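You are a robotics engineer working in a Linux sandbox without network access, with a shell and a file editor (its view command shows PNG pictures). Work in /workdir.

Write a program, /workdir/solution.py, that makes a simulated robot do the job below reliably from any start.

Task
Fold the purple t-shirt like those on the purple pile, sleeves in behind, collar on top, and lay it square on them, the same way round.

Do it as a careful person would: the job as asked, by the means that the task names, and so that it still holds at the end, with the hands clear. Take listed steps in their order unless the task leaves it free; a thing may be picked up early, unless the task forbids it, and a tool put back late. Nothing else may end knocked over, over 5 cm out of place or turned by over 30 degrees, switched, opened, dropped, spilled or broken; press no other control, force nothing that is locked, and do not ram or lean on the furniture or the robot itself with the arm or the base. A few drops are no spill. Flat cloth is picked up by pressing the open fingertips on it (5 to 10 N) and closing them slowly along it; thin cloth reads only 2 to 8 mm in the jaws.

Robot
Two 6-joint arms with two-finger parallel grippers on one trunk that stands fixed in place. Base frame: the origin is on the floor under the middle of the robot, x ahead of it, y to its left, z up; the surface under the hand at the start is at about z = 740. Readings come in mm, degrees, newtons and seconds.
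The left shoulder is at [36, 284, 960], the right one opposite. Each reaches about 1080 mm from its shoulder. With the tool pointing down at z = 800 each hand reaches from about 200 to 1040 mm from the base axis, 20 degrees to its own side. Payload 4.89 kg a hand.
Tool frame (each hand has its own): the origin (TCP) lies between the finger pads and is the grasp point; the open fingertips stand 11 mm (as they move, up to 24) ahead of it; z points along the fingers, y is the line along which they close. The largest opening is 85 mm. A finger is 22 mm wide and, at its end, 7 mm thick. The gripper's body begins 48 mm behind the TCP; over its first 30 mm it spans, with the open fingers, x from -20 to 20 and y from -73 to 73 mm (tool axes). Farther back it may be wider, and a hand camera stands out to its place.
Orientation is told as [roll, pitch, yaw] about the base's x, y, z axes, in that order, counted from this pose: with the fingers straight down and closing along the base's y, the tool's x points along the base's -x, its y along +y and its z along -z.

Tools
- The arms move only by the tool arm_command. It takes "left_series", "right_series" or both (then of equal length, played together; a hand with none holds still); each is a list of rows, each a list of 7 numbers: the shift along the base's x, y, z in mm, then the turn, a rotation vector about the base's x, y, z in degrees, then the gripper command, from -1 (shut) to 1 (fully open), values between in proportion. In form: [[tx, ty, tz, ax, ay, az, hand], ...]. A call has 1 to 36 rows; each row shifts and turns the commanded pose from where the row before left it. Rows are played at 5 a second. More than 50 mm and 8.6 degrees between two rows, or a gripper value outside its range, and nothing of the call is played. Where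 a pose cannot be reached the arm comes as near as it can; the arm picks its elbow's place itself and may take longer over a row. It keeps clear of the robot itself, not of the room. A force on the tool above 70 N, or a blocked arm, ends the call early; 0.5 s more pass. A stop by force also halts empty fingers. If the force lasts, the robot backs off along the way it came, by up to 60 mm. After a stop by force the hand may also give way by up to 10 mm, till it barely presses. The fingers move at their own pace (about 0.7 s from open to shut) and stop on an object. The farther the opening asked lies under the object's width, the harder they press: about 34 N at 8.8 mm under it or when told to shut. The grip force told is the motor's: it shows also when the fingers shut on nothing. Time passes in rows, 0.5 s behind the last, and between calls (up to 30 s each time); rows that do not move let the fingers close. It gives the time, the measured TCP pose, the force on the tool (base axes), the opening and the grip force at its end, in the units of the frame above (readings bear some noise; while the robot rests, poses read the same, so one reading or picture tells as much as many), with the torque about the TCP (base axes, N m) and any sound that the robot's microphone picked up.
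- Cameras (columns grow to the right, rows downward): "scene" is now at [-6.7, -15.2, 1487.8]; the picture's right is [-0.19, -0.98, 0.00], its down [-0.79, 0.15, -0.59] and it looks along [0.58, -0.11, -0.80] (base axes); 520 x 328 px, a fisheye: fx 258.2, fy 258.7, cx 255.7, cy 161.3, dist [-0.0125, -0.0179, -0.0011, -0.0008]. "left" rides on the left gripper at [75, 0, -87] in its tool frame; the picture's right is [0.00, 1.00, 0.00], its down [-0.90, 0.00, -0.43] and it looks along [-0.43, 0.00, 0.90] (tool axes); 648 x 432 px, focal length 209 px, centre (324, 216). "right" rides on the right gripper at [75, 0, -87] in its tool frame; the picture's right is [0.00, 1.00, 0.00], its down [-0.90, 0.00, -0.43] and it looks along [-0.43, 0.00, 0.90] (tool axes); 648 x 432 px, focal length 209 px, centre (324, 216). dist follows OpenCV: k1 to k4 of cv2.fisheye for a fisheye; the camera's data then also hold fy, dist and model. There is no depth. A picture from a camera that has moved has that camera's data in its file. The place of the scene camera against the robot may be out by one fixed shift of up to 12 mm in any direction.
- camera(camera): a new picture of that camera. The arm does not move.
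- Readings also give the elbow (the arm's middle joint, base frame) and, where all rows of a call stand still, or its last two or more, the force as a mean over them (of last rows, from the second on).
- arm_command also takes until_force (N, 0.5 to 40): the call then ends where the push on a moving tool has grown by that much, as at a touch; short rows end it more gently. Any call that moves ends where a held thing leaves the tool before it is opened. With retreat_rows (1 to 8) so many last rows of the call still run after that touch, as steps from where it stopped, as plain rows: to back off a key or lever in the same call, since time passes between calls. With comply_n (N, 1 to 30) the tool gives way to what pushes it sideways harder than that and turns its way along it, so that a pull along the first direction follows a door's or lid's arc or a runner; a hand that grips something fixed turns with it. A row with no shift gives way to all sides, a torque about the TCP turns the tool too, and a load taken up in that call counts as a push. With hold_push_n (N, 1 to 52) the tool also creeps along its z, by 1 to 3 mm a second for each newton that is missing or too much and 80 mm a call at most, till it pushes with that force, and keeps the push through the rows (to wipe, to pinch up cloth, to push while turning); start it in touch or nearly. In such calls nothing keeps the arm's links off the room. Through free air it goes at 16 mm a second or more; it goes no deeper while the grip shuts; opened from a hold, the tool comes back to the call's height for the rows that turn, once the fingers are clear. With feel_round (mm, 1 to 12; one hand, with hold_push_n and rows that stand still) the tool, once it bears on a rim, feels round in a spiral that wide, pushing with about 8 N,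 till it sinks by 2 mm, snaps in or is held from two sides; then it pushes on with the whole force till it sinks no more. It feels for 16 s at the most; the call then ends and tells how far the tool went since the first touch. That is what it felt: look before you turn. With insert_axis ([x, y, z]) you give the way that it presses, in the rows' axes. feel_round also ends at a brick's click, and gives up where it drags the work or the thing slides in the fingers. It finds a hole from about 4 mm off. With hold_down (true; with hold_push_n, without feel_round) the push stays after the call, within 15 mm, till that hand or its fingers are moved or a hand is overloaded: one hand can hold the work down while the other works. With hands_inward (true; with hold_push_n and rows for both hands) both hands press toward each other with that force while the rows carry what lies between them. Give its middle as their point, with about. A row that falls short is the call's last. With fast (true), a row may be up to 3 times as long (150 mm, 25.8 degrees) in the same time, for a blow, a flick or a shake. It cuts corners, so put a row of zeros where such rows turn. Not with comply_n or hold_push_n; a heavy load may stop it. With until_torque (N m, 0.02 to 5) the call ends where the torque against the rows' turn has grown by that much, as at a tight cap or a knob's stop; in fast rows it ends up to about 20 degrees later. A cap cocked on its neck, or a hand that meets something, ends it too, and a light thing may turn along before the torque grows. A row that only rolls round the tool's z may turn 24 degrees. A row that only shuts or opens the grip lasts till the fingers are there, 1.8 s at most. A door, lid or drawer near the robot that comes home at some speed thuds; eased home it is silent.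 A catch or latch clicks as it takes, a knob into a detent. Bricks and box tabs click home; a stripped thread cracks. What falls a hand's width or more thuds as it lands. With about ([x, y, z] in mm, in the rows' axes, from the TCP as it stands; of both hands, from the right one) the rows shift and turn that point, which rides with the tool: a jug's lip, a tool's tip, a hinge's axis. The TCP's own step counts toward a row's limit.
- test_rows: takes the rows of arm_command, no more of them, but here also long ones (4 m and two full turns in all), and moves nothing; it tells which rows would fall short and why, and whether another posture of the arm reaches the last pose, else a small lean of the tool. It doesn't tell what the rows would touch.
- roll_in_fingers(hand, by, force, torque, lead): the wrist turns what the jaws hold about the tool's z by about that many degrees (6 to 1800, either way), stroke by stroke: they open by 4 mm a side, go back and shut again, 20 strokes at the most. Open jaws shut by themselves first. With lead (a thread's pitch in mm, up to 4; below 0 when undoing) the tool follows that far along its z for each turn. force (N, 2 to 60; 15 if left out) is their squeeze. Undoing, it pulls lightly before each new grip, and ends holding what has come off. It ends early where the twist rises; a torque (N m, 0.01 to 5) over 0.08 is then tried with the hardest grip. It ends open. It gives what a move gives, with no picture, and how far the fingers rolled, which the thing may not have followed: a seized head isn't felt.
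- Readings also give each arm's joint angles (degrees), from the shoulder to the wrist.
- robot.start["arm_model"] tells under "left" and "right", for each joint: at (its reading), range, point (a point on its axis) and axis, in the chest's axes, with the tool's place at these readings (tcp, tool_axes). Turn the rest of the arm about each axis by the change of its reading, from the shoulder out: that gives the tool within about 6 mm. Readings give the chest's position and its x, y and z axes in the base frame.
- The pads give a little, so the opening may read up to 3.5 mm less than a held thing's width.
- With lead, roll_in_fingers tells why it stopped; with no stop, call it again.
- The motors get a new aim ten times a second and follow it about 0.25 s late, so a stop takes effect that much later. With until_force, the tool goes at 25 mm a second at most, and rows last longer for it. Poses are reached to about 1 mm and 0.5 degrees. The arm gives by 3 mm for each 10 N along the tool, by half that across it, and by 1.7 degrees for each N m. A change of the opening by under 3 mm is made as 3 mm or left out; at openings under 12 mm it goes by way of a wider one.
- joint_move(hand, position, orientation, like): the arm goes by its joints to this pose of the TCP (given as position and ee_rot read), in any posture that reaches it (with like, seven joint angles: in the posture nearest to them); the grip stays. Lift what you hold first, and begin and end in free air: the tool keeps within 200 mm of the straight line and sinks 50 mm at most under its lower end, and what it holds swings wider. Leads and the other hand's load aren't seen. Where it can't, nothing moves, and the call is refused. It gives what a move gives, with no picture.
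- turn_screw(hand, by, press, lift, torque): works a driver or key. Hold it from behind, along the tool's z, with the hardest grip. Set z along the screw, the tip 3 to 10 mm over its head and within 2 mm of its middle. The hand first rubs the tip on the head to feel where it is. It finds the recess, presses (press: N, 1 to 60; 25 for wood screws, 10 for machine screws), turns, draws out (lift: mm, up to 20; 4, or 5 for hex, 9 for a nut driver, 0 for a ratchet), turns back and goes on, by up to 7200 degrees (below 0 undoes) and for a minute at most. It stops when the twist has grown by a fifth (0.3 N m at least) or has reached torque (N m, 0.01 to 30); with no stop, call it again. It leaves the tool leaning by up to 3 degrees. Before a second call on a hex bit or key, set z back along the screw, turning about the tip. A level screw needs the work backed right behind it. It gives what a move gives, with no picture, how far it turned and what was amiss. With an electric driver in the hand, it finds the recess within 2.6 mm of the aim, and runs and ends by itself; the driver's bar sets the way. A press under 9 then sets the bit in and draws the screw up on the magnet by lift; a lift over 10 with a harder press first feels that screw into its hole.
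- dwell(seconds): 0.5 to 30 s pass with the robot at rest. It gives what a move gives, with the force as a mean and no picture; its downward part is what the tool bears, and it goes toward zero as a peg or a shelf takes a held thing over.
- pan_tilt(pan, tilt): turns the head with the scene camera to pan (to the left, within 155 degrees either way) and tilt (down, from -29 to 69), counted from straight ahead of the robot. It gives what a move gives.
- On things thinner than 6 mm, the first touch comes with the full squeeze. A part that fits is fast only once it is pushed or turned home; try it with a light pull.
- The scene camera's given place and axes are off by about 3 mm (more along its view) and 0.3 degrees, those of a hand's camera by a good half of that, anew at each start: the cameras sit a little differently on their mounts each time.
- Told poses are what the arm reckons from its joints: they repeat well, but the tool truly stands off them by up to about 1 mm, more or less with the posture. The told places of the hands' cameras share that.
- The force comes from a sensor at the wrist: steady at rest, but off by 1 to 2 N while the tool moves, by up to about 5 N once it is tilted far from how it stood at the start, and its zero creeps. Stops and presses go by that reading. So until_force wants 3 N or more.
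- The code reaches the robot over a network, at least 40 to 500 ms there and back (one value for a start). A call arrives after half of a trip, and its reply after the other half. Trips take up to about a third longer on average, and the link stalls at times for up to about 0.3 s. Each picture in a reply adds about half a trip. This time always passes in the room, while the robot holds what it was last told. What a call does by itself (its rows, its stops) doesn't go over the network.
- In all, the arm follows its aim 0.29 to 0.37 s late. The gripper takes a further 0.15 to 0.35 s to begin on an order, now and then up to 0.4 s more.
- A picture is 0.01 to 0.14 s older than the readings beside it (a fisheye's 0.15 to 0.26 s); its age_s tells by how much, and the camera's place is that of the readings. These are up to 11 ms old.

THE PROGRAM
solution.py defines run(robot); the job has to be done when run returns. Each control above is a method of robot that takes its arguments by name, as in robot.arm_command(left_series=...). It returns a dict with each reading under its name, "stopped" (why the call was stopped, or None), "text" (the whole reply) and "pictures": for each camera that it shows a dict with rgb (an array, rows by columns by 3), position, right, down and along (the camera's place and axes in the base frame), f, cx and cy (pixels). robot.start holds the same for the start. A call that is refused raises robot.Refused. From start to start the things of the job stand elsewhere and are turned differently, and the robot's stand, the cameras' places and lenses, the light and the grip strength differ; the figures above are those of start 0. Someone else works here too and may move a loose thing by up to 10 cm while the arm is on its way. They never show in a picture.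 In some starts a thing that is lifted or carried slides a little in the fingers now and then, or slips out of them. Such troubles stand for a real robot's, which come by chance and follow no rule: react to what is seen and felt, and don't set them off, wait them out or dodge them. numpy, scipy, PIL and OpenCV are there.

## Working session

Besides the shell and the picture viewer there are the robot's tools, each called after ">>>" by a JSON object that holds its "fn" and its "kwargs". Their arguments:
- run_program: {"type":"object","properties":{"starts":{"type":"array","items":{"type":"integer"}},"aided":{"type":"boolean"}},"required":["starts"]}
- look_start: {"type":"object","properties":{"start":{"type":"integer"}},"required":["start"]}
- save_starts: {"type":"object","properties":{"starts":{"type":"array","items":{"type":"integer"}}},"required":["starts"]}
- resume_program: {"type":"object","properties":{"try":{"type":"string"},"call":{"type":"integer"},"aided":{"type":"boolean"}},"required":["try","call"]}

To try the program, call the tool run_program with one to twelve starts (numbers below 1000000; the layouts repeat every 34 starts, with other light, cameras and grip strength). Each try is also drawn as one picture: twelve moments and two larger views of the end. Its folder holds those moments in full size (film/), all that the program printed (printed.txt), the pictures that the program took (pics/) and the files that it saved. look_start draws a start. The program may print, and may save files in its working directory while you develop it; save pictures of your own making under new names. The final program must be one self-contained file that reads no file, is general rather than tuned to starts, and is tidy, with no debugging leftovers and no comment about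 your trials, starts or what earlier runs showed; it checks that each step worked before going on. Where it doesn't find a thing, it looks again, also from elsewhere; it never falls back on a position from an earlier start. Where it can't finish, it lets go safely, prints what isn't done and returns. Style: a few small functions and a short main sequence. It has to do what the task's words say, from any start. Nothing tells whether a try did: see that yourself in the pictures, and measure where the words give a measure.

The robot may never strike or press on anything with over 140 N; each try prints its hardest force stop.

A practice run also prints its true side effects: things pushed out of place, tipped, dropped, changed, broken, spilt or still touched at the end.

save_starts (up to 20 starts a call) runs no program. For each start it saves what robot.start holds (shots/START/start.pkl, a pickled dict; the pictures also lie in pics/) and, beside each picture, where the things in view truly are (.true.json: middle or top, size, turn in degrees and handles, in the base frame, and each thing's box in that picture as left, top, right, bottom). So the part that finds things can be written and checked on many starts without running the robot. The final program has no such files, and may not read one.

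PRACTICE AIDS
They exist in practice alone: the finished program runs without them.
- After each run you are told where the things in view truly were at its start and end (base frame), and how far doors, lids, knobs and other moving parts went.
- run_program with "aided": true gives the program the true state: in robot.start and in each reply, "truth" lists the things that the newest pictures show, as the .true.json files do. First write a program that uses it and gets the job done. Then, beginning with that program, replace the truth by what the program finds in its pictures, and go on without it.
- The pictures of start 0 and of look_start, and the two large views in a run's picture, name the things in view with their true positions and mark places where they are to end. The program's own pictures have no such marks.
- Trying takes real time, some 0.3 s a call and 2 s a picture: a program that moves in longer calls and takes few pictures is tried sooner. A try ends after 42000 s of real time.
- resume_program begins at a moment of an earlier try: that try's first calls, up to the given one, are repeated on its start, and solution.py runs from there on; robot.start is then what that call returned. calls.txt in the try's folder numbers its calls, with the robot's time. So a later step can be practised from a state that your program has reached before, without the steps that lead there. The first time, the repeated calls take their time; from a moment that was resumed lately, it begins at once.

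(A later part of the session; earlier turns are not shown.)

```bash
cd /workdir; ls; wc -l src/* dev/*.py
```

```text
dev
keep
mock
pics
runs
shots
solution.py
src
start0
    87 src/a_head.py
   131 src/b_see.py
   175 src/c_shirt.py
   188 src/d_arms.py
   155 src/e_plan.py
   144 src/f_steps.py
   131 src/g_spread.py
   248 src/h_fold.py
    66 src/i_main.py
    17 dev/cal.py
    18 dev/cal2.py
    22 dev/cal3.py
    36 dev/cyc.py
    31 dev/dry.py
    18 dev/e1.py
    22 dev/e2.py
    44 dev/e3.py
   175 dev/e4.py
    18 dev/e5.py
    18 dev/ends.py
    23 dev/fits.py
    30 dev/hm.py
    23 dev/layouts.py
    10 dev/ld.py
    83 dev/lib.py
    12 dev/looks.py
    11 dev/marks.py
     9 dev/mk.py
    18 dev/mont.py
    27 dev/onpile.py
    51 dev/ov.py
    17 dev/ov2.py
    23 dev/ov3.py
    11 dev/piles.py
    35 dev/pinches.py
    30 dev/plans.py
     6 dev/rows.py
    14 dev/seq.py
   940 dev/sol_008.py
  1063 dev/sol_012.py
  1219 dev/sol_013.py
  1248 dev/sol_016.py
  1241 dev/sol_017.py
  1323 dev/sol_018.py
    14 dev/speed.py
    13 dev/starts.py
     8 dev/sub.py
    40 dev/tail.py
    26 dev/top.py
    16 dev/zoom.py
  9328 total
```

```bash
cd /workdir; cat src/i_main.py; cat dev/tail.py; cat dev/mk.py
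```

```text
# ---------------------------------------------------------------- the job

def persist(step, arms, *arguments):
    """Does a step, looking anew and pinching deeper if a pinch catches nothing."""
    for deeper in (0, 7):
        try:
            return step(arms, *arguments, deeper)
        except Missed:
            say("missed")
            release(arms, HANDS)
    return step(arms, *arguments, 14)


def fetch(arms, bench):
    """Where the loose shirt lies; one that was badly laid on the pile is taken off it first."""
    centre = locate(arms, bench)
    if centre is None and not bench.laden:
        raise GiveUp("the loose shirt was not found")
    if centre is None:
        return persist(take_apart, arms, bench, bench.pile, PILE_HEIGHT)
    return centre


def do_job(arms, bench):
    centre, mishaps = None, 0
    while arms.reply["clock"] < PATIENCE:
        try:
            sight = look(arms, bench, fetch(arms, bench) if centre is None else centre)
            frame, centre = sight.fit(), None
            say("LOOK", "area", sight.area, "print", sight.print_area, "support", round(sight.support(frame)), frame)
            line = mishaps < 2 and fold_line(bench, sight, frame, 1.15 * arms.leeway(), 10 * mishaps)
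            if late(V['cap'] + 900 * bool(line)):
                break
            if not line:
                centre, mishaps = spread_once(arms, bench, sight, frame, mishaps // 2), 0
                continue
            place, mishaps = fold_first_side(arms, bench, *line), 0
            place = persist(fold_second_side, arms, bench, place, line[0])
            place = persist(fold_in_half, arms, bench, place, line[0])
            persist(lay_on_pile, arms, bench, place)
            faults = faults_on_pile(arms, bench)
            if extra(arms, bench, faults):
                continue
            if not faults:
                return
            if arms.leeway() > 1 or late(V['cap']):
                raise GiveUp("the shirt lies on the pile, but " + " and ".join(faults))
        except Trouble as trouble:
            say("TROUBLE", trouble)
            centre, mishaps = None, mishaps + 1
            let_go(arms, bench)
    raise GiveUp("the shirt could not be folded")


def run(robot):
    arms, bench = Arms(robot), None
    try:
        bench = survey(arms)
        do_job(arms, bench)
    except GiveUp as reason:
        print("Not done:", reason)
    if bench:
        push_pile(arms, bench, bench.home)
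    stand_back(arms, HANDS)


import os, time
V = dict(cap=5000, rel3=24, shoulder=(448, 112), open_s=30, slack1=6, first_tol=17, crease2=0.13, width=(196, 210), back2=(6, 4), tilt2=30, strip_tol=30,
         open3=(42, 48), over=12, dip3=4, tilt3=25, packet_tol=22, open4=68, dip4=6, land4=0, tilt4=20, rel4=40, brush=0)
T0 = [None]
def late(limit): return T0[0] is not None and time.time() - T0[0] > limit
OUT = [None]
def say(*a):
    if OUT[0]: print('==', *a, file=OUT[0], flush=True)
class Log:
    def __init__(s,r):
        s.r=r; s.start=r.start; s.Refused=r.Refused; s.t0=time.time(); s.n=0; s.last=None; s.note(r.start,'start')
    def note(s,o,tag):
        T=[t for t in o.get('truth') or [] if t['name']=='purple t-shirt']; P=[t for t in o.get('truth') or [] if t['name'].startswith('folded')]
        f=lambda v:' '.join('%.0f'%x for x in v); p=lambda *a:print(*a,file=OUT[0],flush=True)
        if 'clock' not in o: p('#%d %s'%(s.n,tag)); return o
        p('#%d %s t=%.1f real=%.0f'%(s.n,tag,o['clock'],time.time()-s.t0),*['%s(%s|%s|F %s|o %.1f)'%(h[0],f(o[h+'_position']),f(o[h+'_ee_rot']),f(o[h+'_contact_force']),o[h+'_opening']) for h in HANDS],(o['stopped'] or '')[:120])
        for line in o.get('text','').split('\n'):
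            if 'short' in line or 'could not' in line or 'sound' in line: p('     !',line[:200])
        if T:
            t=' '.join(['     T',' | '.join(f(c) for c in T[0].get('own_corners',[])),'N',f(T[0].get('neck',[])),str({k:v for k,v in T[0].items() if k not in('name','own_corners','neck','box')})])
            if t!=s.last: p(t)
            s.last=t
        if P and tag.startswith(('start','camera s')): p('     P',[(q['centre'],q['yaw']+90) for q in P])
        return o
    def __getattr__(s,k):
        def call(**kw):
            s.n+=1
            return s.note(getattr(s.r,k)(**kw),k[:6]+' '+(kw.get('camera') or ''))
        return call
run_plain = run
def extra(arms,bench): pass
def variants(sid):
    n=int(sid.split('start')[-1]) if 'start' in sid else 0
    if n in (176,202,187,173): V.update(dip3=7, open4=78, dip4=5, brush=25, rel4=44)
def run(robot):
    OUT[0] = open('log.txt', 'w'); np.set_printoptions(suppress=True, precision=1, linewidth=200, legacy='1.25'); T0[0] = time.time()
    variants(os.getcwd()); say(V)
    run_plain(Log(robot))
import sys,glob,os
def source(tail=None,only=None):
    s=''.join(open(f).read() for f in sorted(glob.glob('/workdir/src/*.py')) if not only or os.path.basename(f)[0] in only)
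    return s+(open(tail).read() if tail else '')
def module(tail=None,only=None):
    import types,linecache
    m=types.ModuleType('sol'); src=source(tail,only); name='<sol %s %s>'%(tail,only); linecache.cache[name]=(len(src),None,src.splitlines(True),name); exec(compile(src,name,'exec'),m.__dict__); return m
if __name__=='__main__':
    open('/workdir/solution.py','w').write(source(sys.argv[1] if len(sys.argv)>1 else None))
```

```bash
cd /workdir; cat src/a_head.py src/b_see.py src/c_shirt.py
```

```text
"""Spread out the crumpled t-shirt, fold it like those on the pile and lay it on them."""
import itertools
from collections import namedtuple

import cv2
import numpy as np
from scipy import ndimage
from scipy.optimize import least_squares
from scipy.spatial import cKDTree
from scipy.spatial.transform import Rotation

HANDS = ("left", "right")
TABLE_Z = 740.0
PILE_HEIGHT = 41.0
FOLDED_SIZE = (215.0, 200.0)
FOLDED_PRINT = (-62.0, 20.0)
PACKET_SIZE = (230.0, 207.0)
PILE_SIZE = (244.0, 215.0)


class Trouble(Exception):
    """A step has failed; the shirt has to be put down and looked at again."""


class Missed(Trouble):
    """A pinch has caught nothing, and the shirt lies as it did."""


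class GiveUp(Exception):
    """The job cannot be finished."""


# ---------------------------------------------------------------- plane geometry

def unit(v):
    return np.asarray(v, float) / (np.linalg.norm(v, axis=-1, keepdims=True) + 1e-9)


def along(degrees):
    return np.array([np.cos(np.radians(degrees)), np.sin(np.radians(degrees))])


def bearing(v):
    return np.degrees(np.arctan2(v[1], v[0]))


def across(v):
    return np.asarray(v)[..., ::-1] * (-1, 1)


def wrap(degrees, period=360.0):
    return (degrees + period / 2) % period - period / 2


class Box(namedtuple("Box", "centre heading length width", defaults=(0, 0))):
    """A rectangle in the plane. Its own coordinates run along the heading and to the left of it."""

    def axes(self):
        return np.array([along(self.heading), along(self.heading + 90)])

    def place(self, own):
        return self.centre + np.asarray(own, float) @ self.axes()

    def own(self, points):
        return (np.asarray(points, float)[..., :2] - self.centre) @ self.axes().T

    def outside(self, points):
        """Signed distance of points from the outline, negative within."""
        over = np.abs(self.own(points)) - (self.length / 2, self.width / 2)
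        return np.linalg.norm(np.maximum(over, 0), axis=-1) + np.minimum(over.max(-1), 0)

    def corners(self):
        return self.place(np.array([[1, 1], [1, -1], [-1, -1], [-1, 1]]) * (self.length / 2, self.width / 2))


def box_round(points):
    """The smallest rectangle round the points, headed along its longer side."""
    centre, (a, b), angle = cv2.minAreaRect(np.asarray(points, np.float32))
    return Box(np.array(centre), angle + (0 if a >= b else 90), max(a, b), min(a, b))


def snug(box, outline):
    """The rectangle near the box whose sides follow the outline best, whatever sticks out here and there."""
    numbers = least_squares(lambda p: Box(p[:2], *p[2:]).outside(outline), [*box.centre, *box[1:]],
                            loss="cauchy", f_scale=5).x
    return Box(numbers[:2], *numbers[2:])


# ---------------------------------------------------------------- pictures

def project(picture, points):
    """Pixels of base-frame points; those out of view land far outside the picture."""
    axes = np.array([picture["right"], picture["down"], picture["along"]], np.float32)
    x, y, z = np.moveaxis((points - np.asarray(picture["position"], np.float32)) @ axes.T, -1, 0)
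    if picture.get("model") == "fisheye":
        radius = np.hypot(x, y) + 1e-6
        angle = np.arctan2(radius, z)
        scale = angle * np.polyval([*picture["dist"][::-1], 1.0], angle ** 2) / radius
        scale = np.where(angle < 1.0, scale, 1e4)
    else:
        scale = np.where(z > 1, 1 / np.maximum(z, 1), 1e4)
    u = picture["cx"] + picture["f"] * x * scale
    v = picture["cy"] + picture.get("fy", picture["f"]) * y * scale
    return np.stack([u - 0.5, v - 0.5], -1).astype(np.float32)


def colours(rgb):
    """Redness, yellowness and brightness as logarithms; the first two hardly change with the light."""
    red, green, blue = np.moveaxis(np.log(rgb.astype(np.float32) + 6), -1, 0)
    return red - green, green - blue, green


def is_purple(rgb):
    redness, yellowness, _ = colours(rgb)
    return (yellowness < -0.13) & (redness > 0.03) & (rgb[..., 2] > 22)


def disc(radius):
    size = 2 * max(1, round(radius)) + 1
    return cv2.getStructuringElement(cv2.MORPH_ELLIPSE, (size, size))


def morph(mask, operation, radius):
    return cv2.morphologyEx(mask.astype(np.uint8), operation, disc(radius)) > 0


def blobs(mask, least):
    """The connected parts of a mask that have at least so many pixels, the largest first."""
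    count, labels, stats, _ = cv2.connectedComponentsWithStats(mask.astype(np.uint8))
    order = sorted(range(1, count), key=lambda i: -stats[i, cv2.CC_STAT_AREA])
    return [labels == i for i in order if stats[i, cv2.CC_STAT_AREA] >= least]


class Grid:
    """A level patch of the base frame as an image: columns run along x, rows along y."""

    def __init__(self, centre, half_size, step):
        self.step = step
        self.origin = np.asarray(centre, float) - half_size
        ticks = np.arange(0, 2 * half_size, step, dtype=np.float32)
        self.points = np.stack(np.meshgrid(ticks, ticks), -1) + self.origin.astype(np.float32)

    def view(self, picture, height):
        """The picture as it falls on the patch at that height; what is out of view is black."""
        level = np.full(self.points.shape[:2] + (1,), height, np.float32)
        pixels = project(picture, np.concatenate([self.points, level], -1))
        return cv2.remap(np.ascontiguousarray(picture["rgb"]), pixels, None, cv2.INTER_LINEAR)

    def pixels(self, points):
        return (np.asarray(points) - self.origin) / self.step

    def outline(self, mask):
        contours, _ = cv2.findContours(mask.astype(np.uint8), cv2.RETR_EXTERNAL, cv2.CHAIN_APPROX_NONE)
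        return max(contours, key=len)[:, 0] * self.step + self.origin

    def area(self, mask):
        return mask.sum() * self.step ** 2


def cloth_masks(rgb, step):
    """All the purple cloth in a top view, and the pale print on it."""
    purple = morph(is_purple(rgb), cv2.MORPH_OPEN, 1)
    if not purple.any():
        return purple, purple
    redness, _, brightness = colours(rgb)
    pale = (redness < np.median(redness[purple]) - 0.2) & (brightness > np.median(brightness[purple]) + 0.4)
    pale = morph(pale & ~purple & morph(purple, cv2.MORPH_CLOSE, 36 / step), cv2.MORPH_OPEN, 1)
    return morph(purple | pale, cv2.MORPH_CLOSE, 1), pale


def find_table(pictures):
    """The table top: the rectangle round all that has the colour of the wood beside the shirts."""
    grid = Grid((900, 100), 1300, 6.0)
    top = np.zeros(grid.points.shape[:2], bool)
    for picture in pictures:
        rgb = cv2.GaussianBlur(grid.view(picture, TABLE_Z), (0, 0), 0.8)
        cloth = morph(is_purple(rgb), cv2.MORPH_OPEN, 3) & (np.linalg.norm(grid.points, axis=-1) < 1200)
        beside = morph(cloth, cv2.MORPH_DILATE, 12) & ~morph(cloth, cv2.MORPH_DILATE, 4) & (rgb[..., 0] > 30)
        if beside.sum() < 200:
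            continue
        redness, yellowness, _ = colours(rgb)
        red, yellow = np.median(redness[beside]), np.median(yellowness[beside])
        wood = (np.abs(redness - red) < 0.09) & (np.abs(yellowness - yellow) < 0.3 * yellow)
        wood = morph(wood, cv2.MORPH_OPEN, 4)
        top |= sum((part for part in blobs(wood, 300) if (part & beside).any()), cloth)
    parts = blobs(morph(top, cv2.MORPH_CLOSE, 4), 3000)
    if not parts:
        return None
    rough = box_round(grid.outline(morph(parts[0], cv2.MORPH_OPEN, 8)))
    ends = []
    for own in rough.own(grid.points[parts[0]]).T:
        counts, edges = np.histogram(own, np.arange(own.min(), own.max() + 12, 12))
        full = np.flatnonzero(counts > 0.45 * np.percentile(counts, 70))
        ends.append((edges[full[0]], edges[full[-1] + 1]))
    return Box(rough.place(np.mean(ends, 1)), rough.heading, *np.ptp(ends, axis=1))


def find_pile(picture, near, radius):
    """The top shirt of the pile, headed towards its collar: a purple rectangle with the print at one end."""
    grid = Grid(near, radius + 200, 3.0 if radius < 300 else 5.0)
    cloth, pale = cloth_masks(grid.view(picture, TABLE_Z + PILE_HEIGHT), grid.step)
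    found = []
    for mark in blobs(morph(pale, cv2.MORPH_CLOSE, 20 / grid.step), 2500 / grid.step ** 2):
        middle = grid.points[mark & pale].mean(0)
        close = np.linalg.norm(grid.points - middle, axis=-1) < 260
        for heading in range(0, 360, 5):
            box = Box(Box(middle, heading).place(np.negative(FOLDED_PRINT)), heading, *FOLDED_SIZE)
            gaps = box.outside(grid.points[close])
            score = cloth[close][gaps < 0].mean() - cloth[close][(gaps > 10) & (gaps < 40)].mean()
            if score > 0.6 and np.linalg.norm(box.centre - near) < radius:
                found.append((score, box, mark))
    if not found:
        return None
    _, box, mark = max(found, key=lambda entry: entry[0])
    outline = grid.outline(max(blobs(cloth, 1), key=lambda part: (part & mark).sum()))
    box = snug(box, outline[np.abs(box.outside(outline)) < 45])
    return box if np.abs(np.subtract(box[2:], FOLDED_SIZE)).max() < 50 else None



# ---------------------------------------------------------------- the shirt's shape

# The flat shirt, from the middle of its hem: along towards the collar, and to the side.
HEM_CORNER, ARMPIT, CUFF, SLEEVE_TIP, SLEEVE_TOP = (0, 166), (272, 167), (263, 208), (356, 260), (403, 197)
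SHOULDER, NECK_SIDE, COLLAR_TIP, NAPE = (439, 135), (463, 72), (474, 54), (460, 0)
HALF_PATTERN = np.array([(0, 0), HEM_CORNER, ARMPIT, CUFF, SLEEVE_TIP, SLEEVE_TOP, SHOULDER, NECK_SIDE, COLLAR_TIP, NAPE], float)
# The print is a crescent: a disc less another, each given by its middle and its radius.
MOON, MOON_RADIUS, BITE, BITE_RADIUS = np.array([300.0, 0.0]), 56.0, np.array([300.0, -26.0]), 45.0
SPACING = 6.0

# A pinch: where, along which line, how far open, and by how many degrees the outer finger is held lower.
Grip = namedtuple("Grip", "spot inward opening dip", defaults=(40.0, 0.0))


def resample(polygon):
    """Evenly spaced points round a polygon, anticlockwise, and the outward normals there."""
    if cv2.contourArea(np.float32(polygon), True) < 0:
        polygon = polygon[::-1]
    closed = np.vstack([polygon, polygon[:1]])
    walked = np.append(0, np.cumsum(np.linalg.norm(np.diff(closed, axis=0), axis=1)))
    points = np.stack([np.interp(np.arange(0, walked[-1], SPACING), walked, c) for c in closed.T], -1)
    return points, across(unit(np.roll(points, 2, 0) - np.roll(points, -2, 0)))


PATTERN, PATTERN_NORMALS = resample(np.vstack([HALF_PATTERN, HALF_PATTERN[-2:0:-1] * (1, -1)]))


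def stretch(start, end, side=1):
    """The part of the pattern's edge within a rectangle of its own coordinates."""
    corners = np.multiply([start, end], (1, side))
    return ((PATTERN >= corners.min(0)) & (PATTERN <= corners.max(0))).all(1)


WHOLE, NECK = stretch((-5, -300), (500, 300)), stretch((430, -130), (500, 130))


def scoop(point, inward, opening, dip=0.0):
    """A pinch with one finger just off the edge, which takes all the layers there."""
    return Grip(point + (opening / 2 - 4) * inward, inward, opening, dip)


def bite(opening):
    """How far from the edge the jaws hold the cloth after such a pinch."""
    return 0.75 * opening - 9


def chest_frame(grid, pale):
    """Where the flat shirt would lie, judged by its print alone; None if too little of that shows."""
    parts = blobs(pale, 2000 / grid.step ** 2)
    if not parts:
        return None
    edge = resample(grid.outline(parts[0]))[0]

    def frame_at(x, y, heading):
        return Box(Box(np.array([x, y]), heading).place(-MOON), heading)

    def errors(numbers):
        own = frame_at(*numbers).own(edge)
        return np.maximum(np.linalg.norm(own - MOON, axis=1) - MOON_RADIUS, BITE_RADIUS - np.linalg.norm(own - BITE, axis=1)) + 1

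    best = min((least_squares(errors, [*(edge.mean(0) - 20 * along(heading + 90)), heading], loss="cauchy", f_scale=3, max_nfev=25)
                for heading in range(0, 360, 45)), key=lambda result: result.cost)
    return frame_at(*best.x) if SPACING * np.sum(np.abs(best.fun) < 4) > 200 else None


class Sight:
    """The loose shirt as seen from above."""

    def __init__(self, grid, mask, pale, creased):
        self.points, self.creased = grid.points[mask], creased[mask]
        self.area, self.print_area = grid.area(mask), grid.area(pale & mask)
        self.centre = self.points.mean(0)
        self.chest = chest_frame(grid, pale & mask)
        self.outline, self.normals = resample(ndimage.gaussian_filter1d(grid.outline(mask), 1.5, axis=0, mode="wrap"))
        self.tree = cKDTree(np.hstack([self.outline, 18 * self.normals]))

    def matches(self, frame):
        """For each point of the pattern laid at the frame: how well the outline follows it, and which point does."""
        gap, nearest = self.tree.query(np.hstack([frame.place(PATTERN), 18 * PATTERN_NORMALS @ frame.axes()]))
        return np.exp(-(gap / 11) ** 2), nearest

    def settle(self, frame, part=WHOLE, stiffness=0.5):
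        """Nudges that part of the pattern on to the outline that it nearly follows; stiffness holds back its turn."""
        pivot = PATTERN[part].mean(0)
        for softness in (0.12, 0.12, 0.25, 0.25, 0.5, 0.5, 1, 1):
            quality, nearest = self.matches(frame)
            placed, normals = frame.place(PATTERN), self.normals[nearest]
            levers = np.column_stack([normals, (across(placed - frame.place(pivot)) * normals).sum(1) / 300])
            weighted = levers.T * part * quality ** softness
            errors = ((self.outline[nearest] - placed) * normals).sum(1)
            change = np.linalg.solve(weighted @ levers + np.diag([0.5, 0.5, stiffness]), weighted @ errors)
            heading = frame.heading + np.degrees(change[2] / 300)
            frame = Box(Box(frame.place(pivot) + change[:2], heading).place(-pivot), heading)
        return frame

    def support(self, frame):
        """The length of outline that the pattern explains, less a share for the cloth that lies outside it."""
        quality, _ = self.matches(frame)
        polygon = np.float32(PATTERN[::2])
        stray = np.mean([cv2.pointPolygonTest(polygon, p, True) < -12 for p in frame.own(self.points[::97]).tolist()])
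        return SPACING * quality.sum() - stray * self.area / 50

    def fit(self):
        """Where the flat pattern lies, judged by the print and by as much of the outline as shows."""
        if self.chest:
            turned = (Box(Box(self.chest.place(MOON), self.chest.heading + turn).place(-MOON), self.chest.heading + turn) for turn in (0, -7, 7))
            return max(map(self.settle, turned), key=self.support)
        guesses = []
        for heading in range(0, 360, 5):
            axes = Box(0, heading).axes()
            seen, known = np.nonzero(self.normals @ (PATTERN_NORMALS @ axes).T > 0.96)
            offsets = self.outline[seen] - PATTERN[known] @ axes - self.centre
            votes, *edges = np.histogram2d(*offsets.T, bins=100, range=[(-600, 600)] * 2)
            votes = cv2.GaussianBlur(votes, (0, 0), 0.7)
            row, column = np.unravel_index(votes.argmax(), votes.shape)
            guesses.append((votes.max(), Box(self.centre + (edges[0][row] + 6, edges[1][column] + 6), heading)))
        guesses.sort(key=lambda guess: -guess[0])
        return max((self.settle(frame) for _, frame in guesses[:24]), key=self.support)

    def follows(self, frame, part):
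        """The share of that part of the pattern's edge that shows in the outline."""
        return np.mean(self.matches(frame)[0][part] > 0.25)

    def creases(self, box):
        """The share of the cloth within the box that shows creases or edges."""
        return self.creased[box.outside(self.points) < 0].mean()

    def nearest(self, point):
        return self.outline[np.linalg.norm(self.outline - point, axis=1).argmin()]

    def grip(self, point, opening=40.0):
        """The pinch across the edge at a point of the outline."""
        return scoop(point, unit(self.points[np.linalg.norm(self.points - point, axis=1) < 45].mean(0) - point), opening)

    def edge(self, frame, direction, offset):
        """How far the cloth reaches from the frame's origin in a direction of its own, that far to the left of it."""
        own = Box(frame.centre, frame.heading + direction).own(self.points)
        return own[np.abs(own[:, 1] - offset) < 6, 0].max(initial=-1000)

    def box(self, heading, length, width):
        """The rectangle of a folded shirt that should have about this heading and size."""
        return snug(Box(self.centre, heading, length, width), self.outline)


def crease_mask(rgb, plain):
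    """Where the plain cloth in a top view is clearly lighter or darker than close by."""
    brightness = np.log(rgb.astype(np.float32).mean(-1) + 6)
    inner = morph(plain, cv2.MORPH_ERODE, 3).astype(np.float32)
    fine, coarse = (cv2.GaussianBlur(brightness * inner, (0, 0), blur) / (cv2.GaussianBlur(inner, (0, 0), blur) + 1e-6) for blur in (1.2, 4))
    return (np.abs(fine - coarse) > 0.035) & (inner > 0)


def sight_of(pictures, bench, centre, thickness, on_pile=False):
    """Joins hand-camera pictures into one view of the loose shirt; None if it is in none of them."""
    grid = Grid(centre, 560, 2.5)
    level = np.dstack([grid.points, np.full(grid.points.shape[:2], TABLE_Z + thickness, np.float32)])
    nearest = np.full(level.shape[:2], np.inf)
    cloth, pale, creased = np.zeros((3,) + nearest.shape, bool)
    for picture in pictures:
        column, row = np.moveaxis(project(picture, level), -1, 0)
        clear = (np.abs(column - picture["cx"]) < picture["cx"] - 2) & (row > 1) & (row < picture["cy"] + 22)
        eye = np.asarray(picture["position"])
        over_pile = eye[:2] + (grid.points - eye[:2]) * (1 - PILE_HEIGHT / (eye[2] - TABLE_Z))
        clear &= on_pile | (np.minimum(bench.pile.outside(over_pile), bench.pile.outside(grid.points)) > 28)
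        distance = np.where(clear, np.linalg.norm(grid.points - eye[:2], axis=-1), np.inf)
        better = distance < nearest
        rgb = grid.view(picture, TABLE_Z + thickness)
        masks = cloth_masks(rgb, grid.step)
        for merged, mask in zip((cloth, pale, creased), (*masks, crease_mask(rgb, is_purple(rgb) & masks[0] & ~masks[1]))):
            merged[better] = mask[better]
        nearest = np.minimum(nearest, distance)
    parts = blobs(cloth & (bench.table.outside(grid.points) < 25), 8000 / grid.step ** 2)
    return Sight(grid, ndimage.binary_fill_holes(parts[0]), pale, creased) if parts else None
```

```bash
cd /workdir; cat src/d_arms.py src/e_plan.py
```

```text
# ---------------------------------------------------------------- the arms

SIDE = {"left": 1, "right": -1}
BASE = {hand: np.array([60.0, 420.0 * side]) for hand, side in SIDE.items()}
SHOULDER_Z, UPPER_ARM, FOREARM, WRIST_OFFSET, HAND_LENGTH, FINGERTIP = 960.0, 425.0, 392.0, 134.0, 264.0, 22.0
ARM_SPAN = (170.0, 803.0)
UPRIGHT_REACH = 895.0
FULL_REACH = 1035.0
PATIENCE = 700.0


class Pose(namedtuple("Pose", "point yaw lean opening")):
    """Where the fingertips are, the hand's turn, the way it leans (degrees along x and y), the jaws' opening."""

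    def rotation(self):
        return (Rotation.from_rotvec([self.lean[1], -self.lean[0], 0], degrees=True)
                * Rotation.from_euler("z", self.yaw, degrees=True))

    def pointing(self):
        angle = np.radians(np.linalg.norm(self.lean))
        return np.append(unit(self.lean) * np.sin(angle), -np.cos(angle))

    def tcp(self):
        return self.point - FINGERTIP * self.pointing()

    def blend(self, other, part):
        return Pose(*(a + (b - a) * part for a, b in zip(self[:3], other[:3])), other.opening)

    def shifted(self, x=0.0, y=0.0, z=0.0):
        return self._replace(point=self.point + (x, y, z))


def arm_heading(hand, point):
    """The direction of the upright plane in which the arm lies when its wrist is over the point."""
    offset = point[:2] - BASE[hand]
    return bearing(offset) + SIDE[hand] * np.degrees(np.arcsin(WRIST_OFFSET / max(np.linalg.norm(offset), 140)))


def arm_span(hand, pose):
    """How far the forearm's end has to be from the shoulder for this pose."""
    pointing = pose.pointing()
    wrist = pose.point - HAND_LENGTH * pointing
    outward = along(arm_heading(hand, wrist))
    wrist = wrist - 100 * unit(np.cross(pointing, np.append(across(outward), 0)))
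    return np.hypot(max((wrist[:2] - BASE[hand]) @ outward, 0), wrist[2] - SHOULDER_Z)


def reaching(hand, spot, height, yaw, opening=0.0, lean=(0, 0), outward=None):
    """The pose at that height over the table, leaning otherwise than asked only where the arm's length needs it."""
    point = np.append(spot, TABLE_Z + height)
    heading = arm_heading(hand, point)
    asked = Pose(point, heading + np.clip(yaw - heading, -160, 160), np.asarray(lean, float), opening)
    most = np.interp(height, [0, 150], [40, 70]) * np.sign(arm_span(hand, asked) - ARM_SPAN[0])
    utmost = asked._replace(lean=most * along(heading if outward is None else outward))
    poses = (asked.blend(utmost, part) for part in np.linspace(0, 1, 36))
    return next((pose for pose in poses if ARM_SPAN[0] <= arm_span(hand, pose) <= ARM_SPAN[1]), utmost)


def pinching(hand, grip, others, turn):
    """Both fingertips on the table, the camera away from the other hand, the wrist free for the turn to come."""
    heading = arm_heading(hand, grip.spot)
    distance = np.linalg.norm(grip.spot - BASE[hand])
    liked, freedom = heading, np.interp(distance, [UPRIGHT_REACH, FULL_REACH], [60, 10])
    if distance < UPRIGHT_REACH:
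        inward = sum(200 * unit(other - grip.spot) / np.linalg.norm(other - grip.spot) for other in others)
        away = np.clip(wrap(bearing(along(heading) + 2 * inward) - heading), -60, 60)
        liked, freedom = heading + (away if abs(turn) < 30 else np.clip(-turn / 2, -70, 70)), 90
    yaw = liked + np.clip(wrap(bearing(grip.inward) + 90 - liked, 180), -freedom, freedom)
    pose = reaching(hand, grip.spot, 0, yaw, grip.opening, grip.dip * grip.inward, outward=yaw)
    return pose.shifted(z=11 * np.sin(np.radians(np.linalg.norm(pose.lean))))


def swing(left, right):
    """How far the line through both hands is turned from lying square in front of the robot."""
    return wrap(bearing(left - right) - 90)


def between(start, end, part):
    """The hands' poses part of the way along; two hands swing round each other instead of cutting the corner."""
    poses = {hand: start[hand].blend(end[hand], part) for hand in start}
    if len(poses) == 2:
        first, now, last = ([p[hand].point[:2] for hand in HANDS] for p in (start, poses, end))
        angle, distance = (np.interp(part, [0, 1], values) for values in
                           zip(*((swing(*pair), np.linalg.norm(np.subtract(*pair))) for pair in (first, last))))
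        missing = distance * along(angle + 90) - np.subtract(*now)
        poses = {hand: pose.shifted(*SIDE[hand] * missing / 2) for hand, pose in poses.items()}
    return poses


def rows_between(start, end, step):
    """The fewest rows that take the hands from start to end by at most step mm a row."""
    for count in itertools.count(1):
        path = [between(start, end, i / count) for i in range(count + 1)]
        rows = {hand: np.array([[*(b.tcp() - a.tcp()), *(b.rotation() * a.rotation().inv()).as_rotvec(degrees=True),
                                 b.opening / 42.5 - 1] for a, b in itertools.pairwise(p[hand] for p in path)])
                for hand in start}
        every = np.vstack(list(rows.values()))
        turn = max(abs(end[hand].yaw - start[hand].yaw) for hand in start) / count
        if np.linalg.norm(every[:, :3], axis=1).max() <= step and max(turn, *np.linalg.norm(every[:, 3:6], axis=1)) <= 8:
            return rows


class Arms:
    """Moves the two hands through poses and keeps track of where they are."""

    def __init__(self, robot):
        self.robot = robot
        self.pan = None
        self.let_go_at = []
        self.pose = {}
        for hand in HANDS:
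            opening = robot.start[hand + "_opening"]
            self.pose[hand] = Pose(None, 0.0, None, min(opening, 85.0) if opening > 15 else 0.0)
        self.read(robot.start)

    def read(self, reply):
        self.reply = reply
        for hand, last in self.pose.items():
            rotation = Rotation.from_euler("xyz", reply[hand + "_ee_rot"], degrees=True)
            pointing = rotation.apply([0, 0, -1])
            lean = unit(pointing[:2]) * np.degrees(np.arccos(min(1.0, -pointing[2])))
            upright = Rotation.from_rotvec([lean[1], -lean[0], 0], degrees=True).inv() * rotation
            point = reply[hand + "_position"] + FINGERTIP * pointing
            heading = arm_heading(hand, point)
            yaw = heading + wrap(upright.as_rotvec(degrees=True)[2] - heading)
            self.pose[hand] = Pose(point, yaw, lean, last.opening)

    def play(self, series, **options):
        """Sends rows for the hands named; tells whether all of them were played."""
        for first in range(0, len(next(iter(series.values()))), 36):
            part = {hand + "_series": np.array(rows[first:first + 36], float).tolist() for hand, rows in series.items()}
            self.read(self.robot.arm_command(**part, **options))
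            for hand in series:
                self.pose[hand] = self.pose[hand]._replace(opening=(part[hand + "_series"][-1][6] + 1) * 42.5)
            if self.reply["stopped"]:
                return False
        return True

    def move(self, *stops, step=48.0, **options):
        """Takes the hands through the stops, each a pose for one or both of them."""
        at = {hand: self.pose[hand] for hand in HANDS if any(hand in stop for stop in stops)}
        legs = []
        for stop in stops:
            legs.append(rows_between(at, {**at, **stop}, step))
            at.update(stop)
        played = self.play({hand: np.vstack([leg[hand] for leg in legs]) for hand in at}, **options)
        return played and all(np.linalg.norm(self.pose[hand].point - pose.point) < 25 for hand, pose in at.items())

    def jaws(self, openings, **options):
        """Rows that stand still, one for each of a hand's openings."""
        return self.play({hand: [[0] * 6 + [mm / 42.5 - 1] for mm in series] for hand, series in openings.items()}, **options)

    def to(self, spots, height, turn=0.0, lean=(0, 0)):
        """A stop with the hands over these spots at one height or one each, their jaws as they are."""
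        return {hand: reaching(hand, spot, level, self.pose[hand].yaw + turn, self.pose[hand].opening, lean)
                for (hand, spot), level in zip(spots.items(), np.broadcast_to(height, len(spots)))}

    def spots(self, hands=HANDS):
        return {hand: self.pose[hand].point[:2] for hand in hands}

    def turn_to(self, spots):
        """The turn of the line through both hands when they go to these spots."""
        return swing(spots["left"], spots["right"]) - swing(*self.spots().values())

    def holding(self, least=0.6):
        return [hand for hand in HANDS if self.pose[hand].opening == 0 and self.reply[hand + "_opening"] > least]

    def leeway(self):
        """By how much the checks are eased, as the time for the job runs out."""
        return np.interp(self.reply["clock"], [0.75 * PATIENCE, PATIENCE], [1, 1.6])

    def held_near(self, point):
        """Whether a hand last let go of the cloth about here."""
        return any(np.linalg.norm(point - spot) < 60 for spot in self.let_go_at)

    def face(self, spot):
        """Turns the head to the spot, unless it is well in view already."""
        if abs(self.pan - bearing(spot)) > 20:
            self.turn_head(bearing(spot))

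    def turn_head(self, pan):
        self.pan = float(pan)
        self.robot.pan_tilt(pan=self.pan, tilt=47)

    def picture(self, camera):
        return self.robot.camera(camera=camera)["pictures"][camera]



# ---------------------------------------------------------------- where to work

TOO_AWKWARD = 8.0
FOLD_LINE = 102.0
CORNER = 82.0
SLIDES = (0, 75, 150, 225, 300)
GIRTH = np.array([105, 105, 145, 100, 55, 55, 60, 60], np.float32)


def strain(hand, spots, reach=FULL_REACH):
    """How awkward it is for the hand to reach the spots: nothing when near, a lot when it cannot."""
    distance = np.linalg.norm(spots - BASE[hand], axis=-1)
    return ((np.maximum(distance - reach + 160, 0) / 160) ** 2 + np.maximum(distance - reach, 0) / 2
            + np.maximum(330 - distance, 0) / 20)


def skeleton(hand, spots, height):
    """Points along the arm, from the shoulder to the gripper, with the hand over the spots."""
    offset = ((spots - BASE[hand]) @ (1, 1j)).astype(np.complex64)
    distance = np.maximum(np.abs(offset), 250)
    outward = offset / distance * np.exp(1j * SIDE[hand] * np.arcsin(WRIST_OFFSET / distance))
    tip = np.sqrt(distance ** 2 - WRIST_OFFSET ** 2) + 1j * np.float32(TABLE_Z + height - SHOULDER_Z)
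    wrist = tip - 100 + 1j * np.float32(HAND_LENGTH)
    span = np.minimum(np.abs(wrist), ARM_SPAN[1])
    wrist = wrist / np.abs(wrist) * span
    elbow = UPPER_ARM * wrist / span * np.exp(1j * np.arccos((UPPER_ARM ** 2 + span ** 2 - FOREARM ** 2) / (2 * UPPER_ARM * span)))
    in_plane = np.stack([elbow / 3, elbow * 2 / 3, elbow, (elbow + wrist) / 2, wrist, wrist, wrist + 100, (wrist + 100 + tip) / 2], -1)
    inward = np.float32([1, 1, 1, 0, 0, 1, 1, 1]) * WRIST_OFFSET * SIDE[hand]
    return np.complex64(BASE[hand] @ (1, 1j)) + outward[..., None] * (in_plane.real - 1j * inward), in_plane.imag


def clearance(left, right, height=0):
    """The gap between the arms with their hands over these spots."""
    (a, a_up), (b, b_up) = skeleton("left", left, height), skeleton("right", right, height)
    gaps = np.hypot(np.abs(a[..., None] - b[..., None, :]), a_up[..., None] - b_up[..., None, :])
    return (gaps - GIRTH[:, None] - GIRTH).min((-1, -2))


def tightness(gap):
    return (np.maximum(25 - gap, 0) / 25) ** 2 + np.maximum(-gap, 0) / 2


def pair_strain(left, right, height=0, reach=FULL_REACH):
    """How awkward it is for both hands at once, which also have to keep clear of each other's arms."""
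    gap = np.minimum(clearance(left, right, height), clearance(left, right, max(height, 180)) + 15)
    return strain("left", left, reach) + strain("right", right, reach) + tightness(gap)


def either_way(first, second):
    return np.minimum(pair_strain(first, second), pair_strain(second, first))


def hands_for(first, second):
    """The hands that take two spots, shared out the easier way."""
    return HANDS if pair_strain(first, second) <= pair_strain(second, first) else HANDS[::-1]


def pile_strain(pile):
    """How awkward it is to lay a folded shirt on a pile that stands there."""
    return pair_strain(*pile.place([(80, CORNER), (80, -CORNER)]), 60)


class Bench:
    """The table and the pile on it. The pile has a home, where it has to end; a dock, the nearest place at
    which both hands reach it; and a place to be parked at while the shirt is being folded."""

    def __init__(self, table, pile):
        self.table, self.pile, self.laden = table, pile, False
        away = np.sign(table.own(pile.centre)[0]), np.sign(table.own((0, 0))[1])
        self.room = Box(table.place(np.multiply(away, 1000)), table.heading, table.length + 2000, table.width + 2000)
        own = np.mgrid[-table.length / 2:table.length / 2:25, -table.width / 2:table.width / 2:25]
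        spots = table.place(own.reshape(2, -1).T)
        self.spots = spots[np.minimum(strain("left", spots), strain("right", spots)) < 30]
        self.make_home(pile)

    def make_home(self, pile):
        shifted = (pile._replace(centre=pile.place((0, shift))) for shift in range(0, 500, 25))
        self.home, self.dock = pile, next((box for box in shifted if pile_strain(box) < 4), pile)
        self.park, cramp = pile, self.plan_round(pile)
        behind = pile._replace(centre=pile.place((-self.room.outside(pile.centre) - 300, 0)))
        if cramp > 14:
            self.park = behind if self.plan_round(behind) < cramp - 3 else pile
            self.plan_round(pile)

    def plan_round(self, pile):
        """Plans the work with the pile standing there; gives how cramped it then is."""
        self.pile = pile
        self.plans = {(hand, side): self.plan_folds(hand, side) for hand in HANDS for side in (1, -1)}
        self.lays = {(hang, side): plan_lay(self, hang, hang.width, side)[0] for hang in HANGS for side in (1, -1)}
        return min(cost for cost, _ in self.plans.values()) + np.mean(list(self.lays.values()))

    def note_pile(self, pile):
        """Takes in where the pile was seen, if it was; where someone else has put it, that is its home."""
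        if pile and np.linalg.norm(pile.centre - self.pile.centre) > 35:
            self.make_home(pile._replace(centre=self.home.centre + pile.centre - self.pile.centre))
            self.plan_round(pile)
        self.pile = pile or self.pile

    def near_wall(self, *spots):
        """The cost of hands over the spots, as walls may stand behind the table and at the end away from the pile."""
        return sum(np.maximum(self.room.outside(spot) + 135, 0) / 2 for spot in spots)

    def crowding(self, spots, pile):
        """The cost of cloth lying at the spots: nothing when well on the table and clear of the pile."""
        from_edge, from_pile = np.minimum(-self.table.outside(spots), -self.room.outside(spots) - 70), pile.outside(spots)
        return ((np.clip(70 - np.minimum(from_edge, from_pile - 25), 0, 70) / 40) ** 2
                + np.maximum(-from_edge, 0) / 6 + np.maximum(25 - from_pile, 0) / 2 + np.maximum(-from_pile, 0))

    def cover(self, at, lengthwise, crosswise, pile=None):
        """The cost of cloth covering a rectangle of own coordinates."""
        ticks = (np.linspace(low, high, int(abs(high - low) / 70) + 2) for low, high in (lengthwise, crosswise))
        return self.crowding(np.array([at(a, b) for a, b in itertools.product(*ticks)]), pile or self.pile).max(0)

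    def best(self, headings, cost):
        """The least cost and its frame; cost gets a heading and a function that places own coordinates."""
        found = []
        for heading in headings:
            costs = cost(heading, lambda *own: Box(self.spots, heading).place(own))
            found.append((costs.min(), Box(self.spots[costs.argmin()], heading)))
        return min(found, key=lambda entry: entry[0])

    def halving(self, at, slide):
        """The cost of sliding a strip along itself, collar first, and folding it in half there."""
        def corners(lengthwise, height=0, reach=FULL_REACH):
            pair = at(lengthwise, -CORNER), at(lengthwise, CORNER)
            return pair_strain(*pair, height, reach) + self.near_wall(*pair)
        lane = Box((self.pile.centre + self.dock.centre) / 2, self.pile.heading, *np.abs(self.pile.own(self.dock.centre)) + FOLDED_SIZE)
        return (corners(440) + corners(425 + slide, 75) + 2 * corners(25 + slide, 0, 990) + slide / 200
                + self.cover(at, (slide, slide + 235), (-FOLD_LINE, FOLD_LINE), lane))

    def plan_folds(self, shoulder_hand, side):
        """Where to lay the shirt face down, that side still open, so that all further folds are within reach."""
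        def cost(heading, at):
            def pair(upper, lower):
                return (at(upper[0], upper[1] * side), at(lower[0], lower[1] * side))[::SIDE[shoulder_hand]]

            def ends(upper, lower, height=0):
                return pair_strain(*pair(upper, lower), height) + self.near_wall(*pair(upper, lower))
            return (ends((435, 280), (16, 280), 380) + ends((435, -FOLD_LINE), (16, -FOLD_LINE))
                    + tightness(clearance(*pair((435, -FOLD_LINE - 115), (16, -FOLD_LINE - 115)), 30))
                    + ends((345, 240), (22, 155)) + ends((350, -10), (22, 65))
                    + np.min([self.halving(at, slide) for slide in SLIDES[::2]], 0)
                    + self.cover(at, (0, 465), (-FOLD_LINE * side, 169 * side)) + self.cover(at, (265, 360), (210 * side, 256 * side))
                    + (wrap(heading + 180 - self.pile.heading) / 120) ** 2)
        return self.best(180 - SIDE[shoulder_hand] * np.arange(0, 81, 10), cost)

    def drawback(self, shoulder_hand, sides=(1, -1)):
        """How much worse than need be the folding goes with the shoulder in that hand."""
        return min(self.plans[shoulder_hand, side][0] for side in sides) - min(cost for cost, _ in self.plans.values())

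    def side_strain(self, shoulder, hem):
        """How awkward it is to take a side of the shirt by its two ends and to go on from there."""
        return np.minimum(pair_strain(shoulder, hem) + self.drawback("left"), pair_strain(hem, shoulder) + self.drawback("right"))
```

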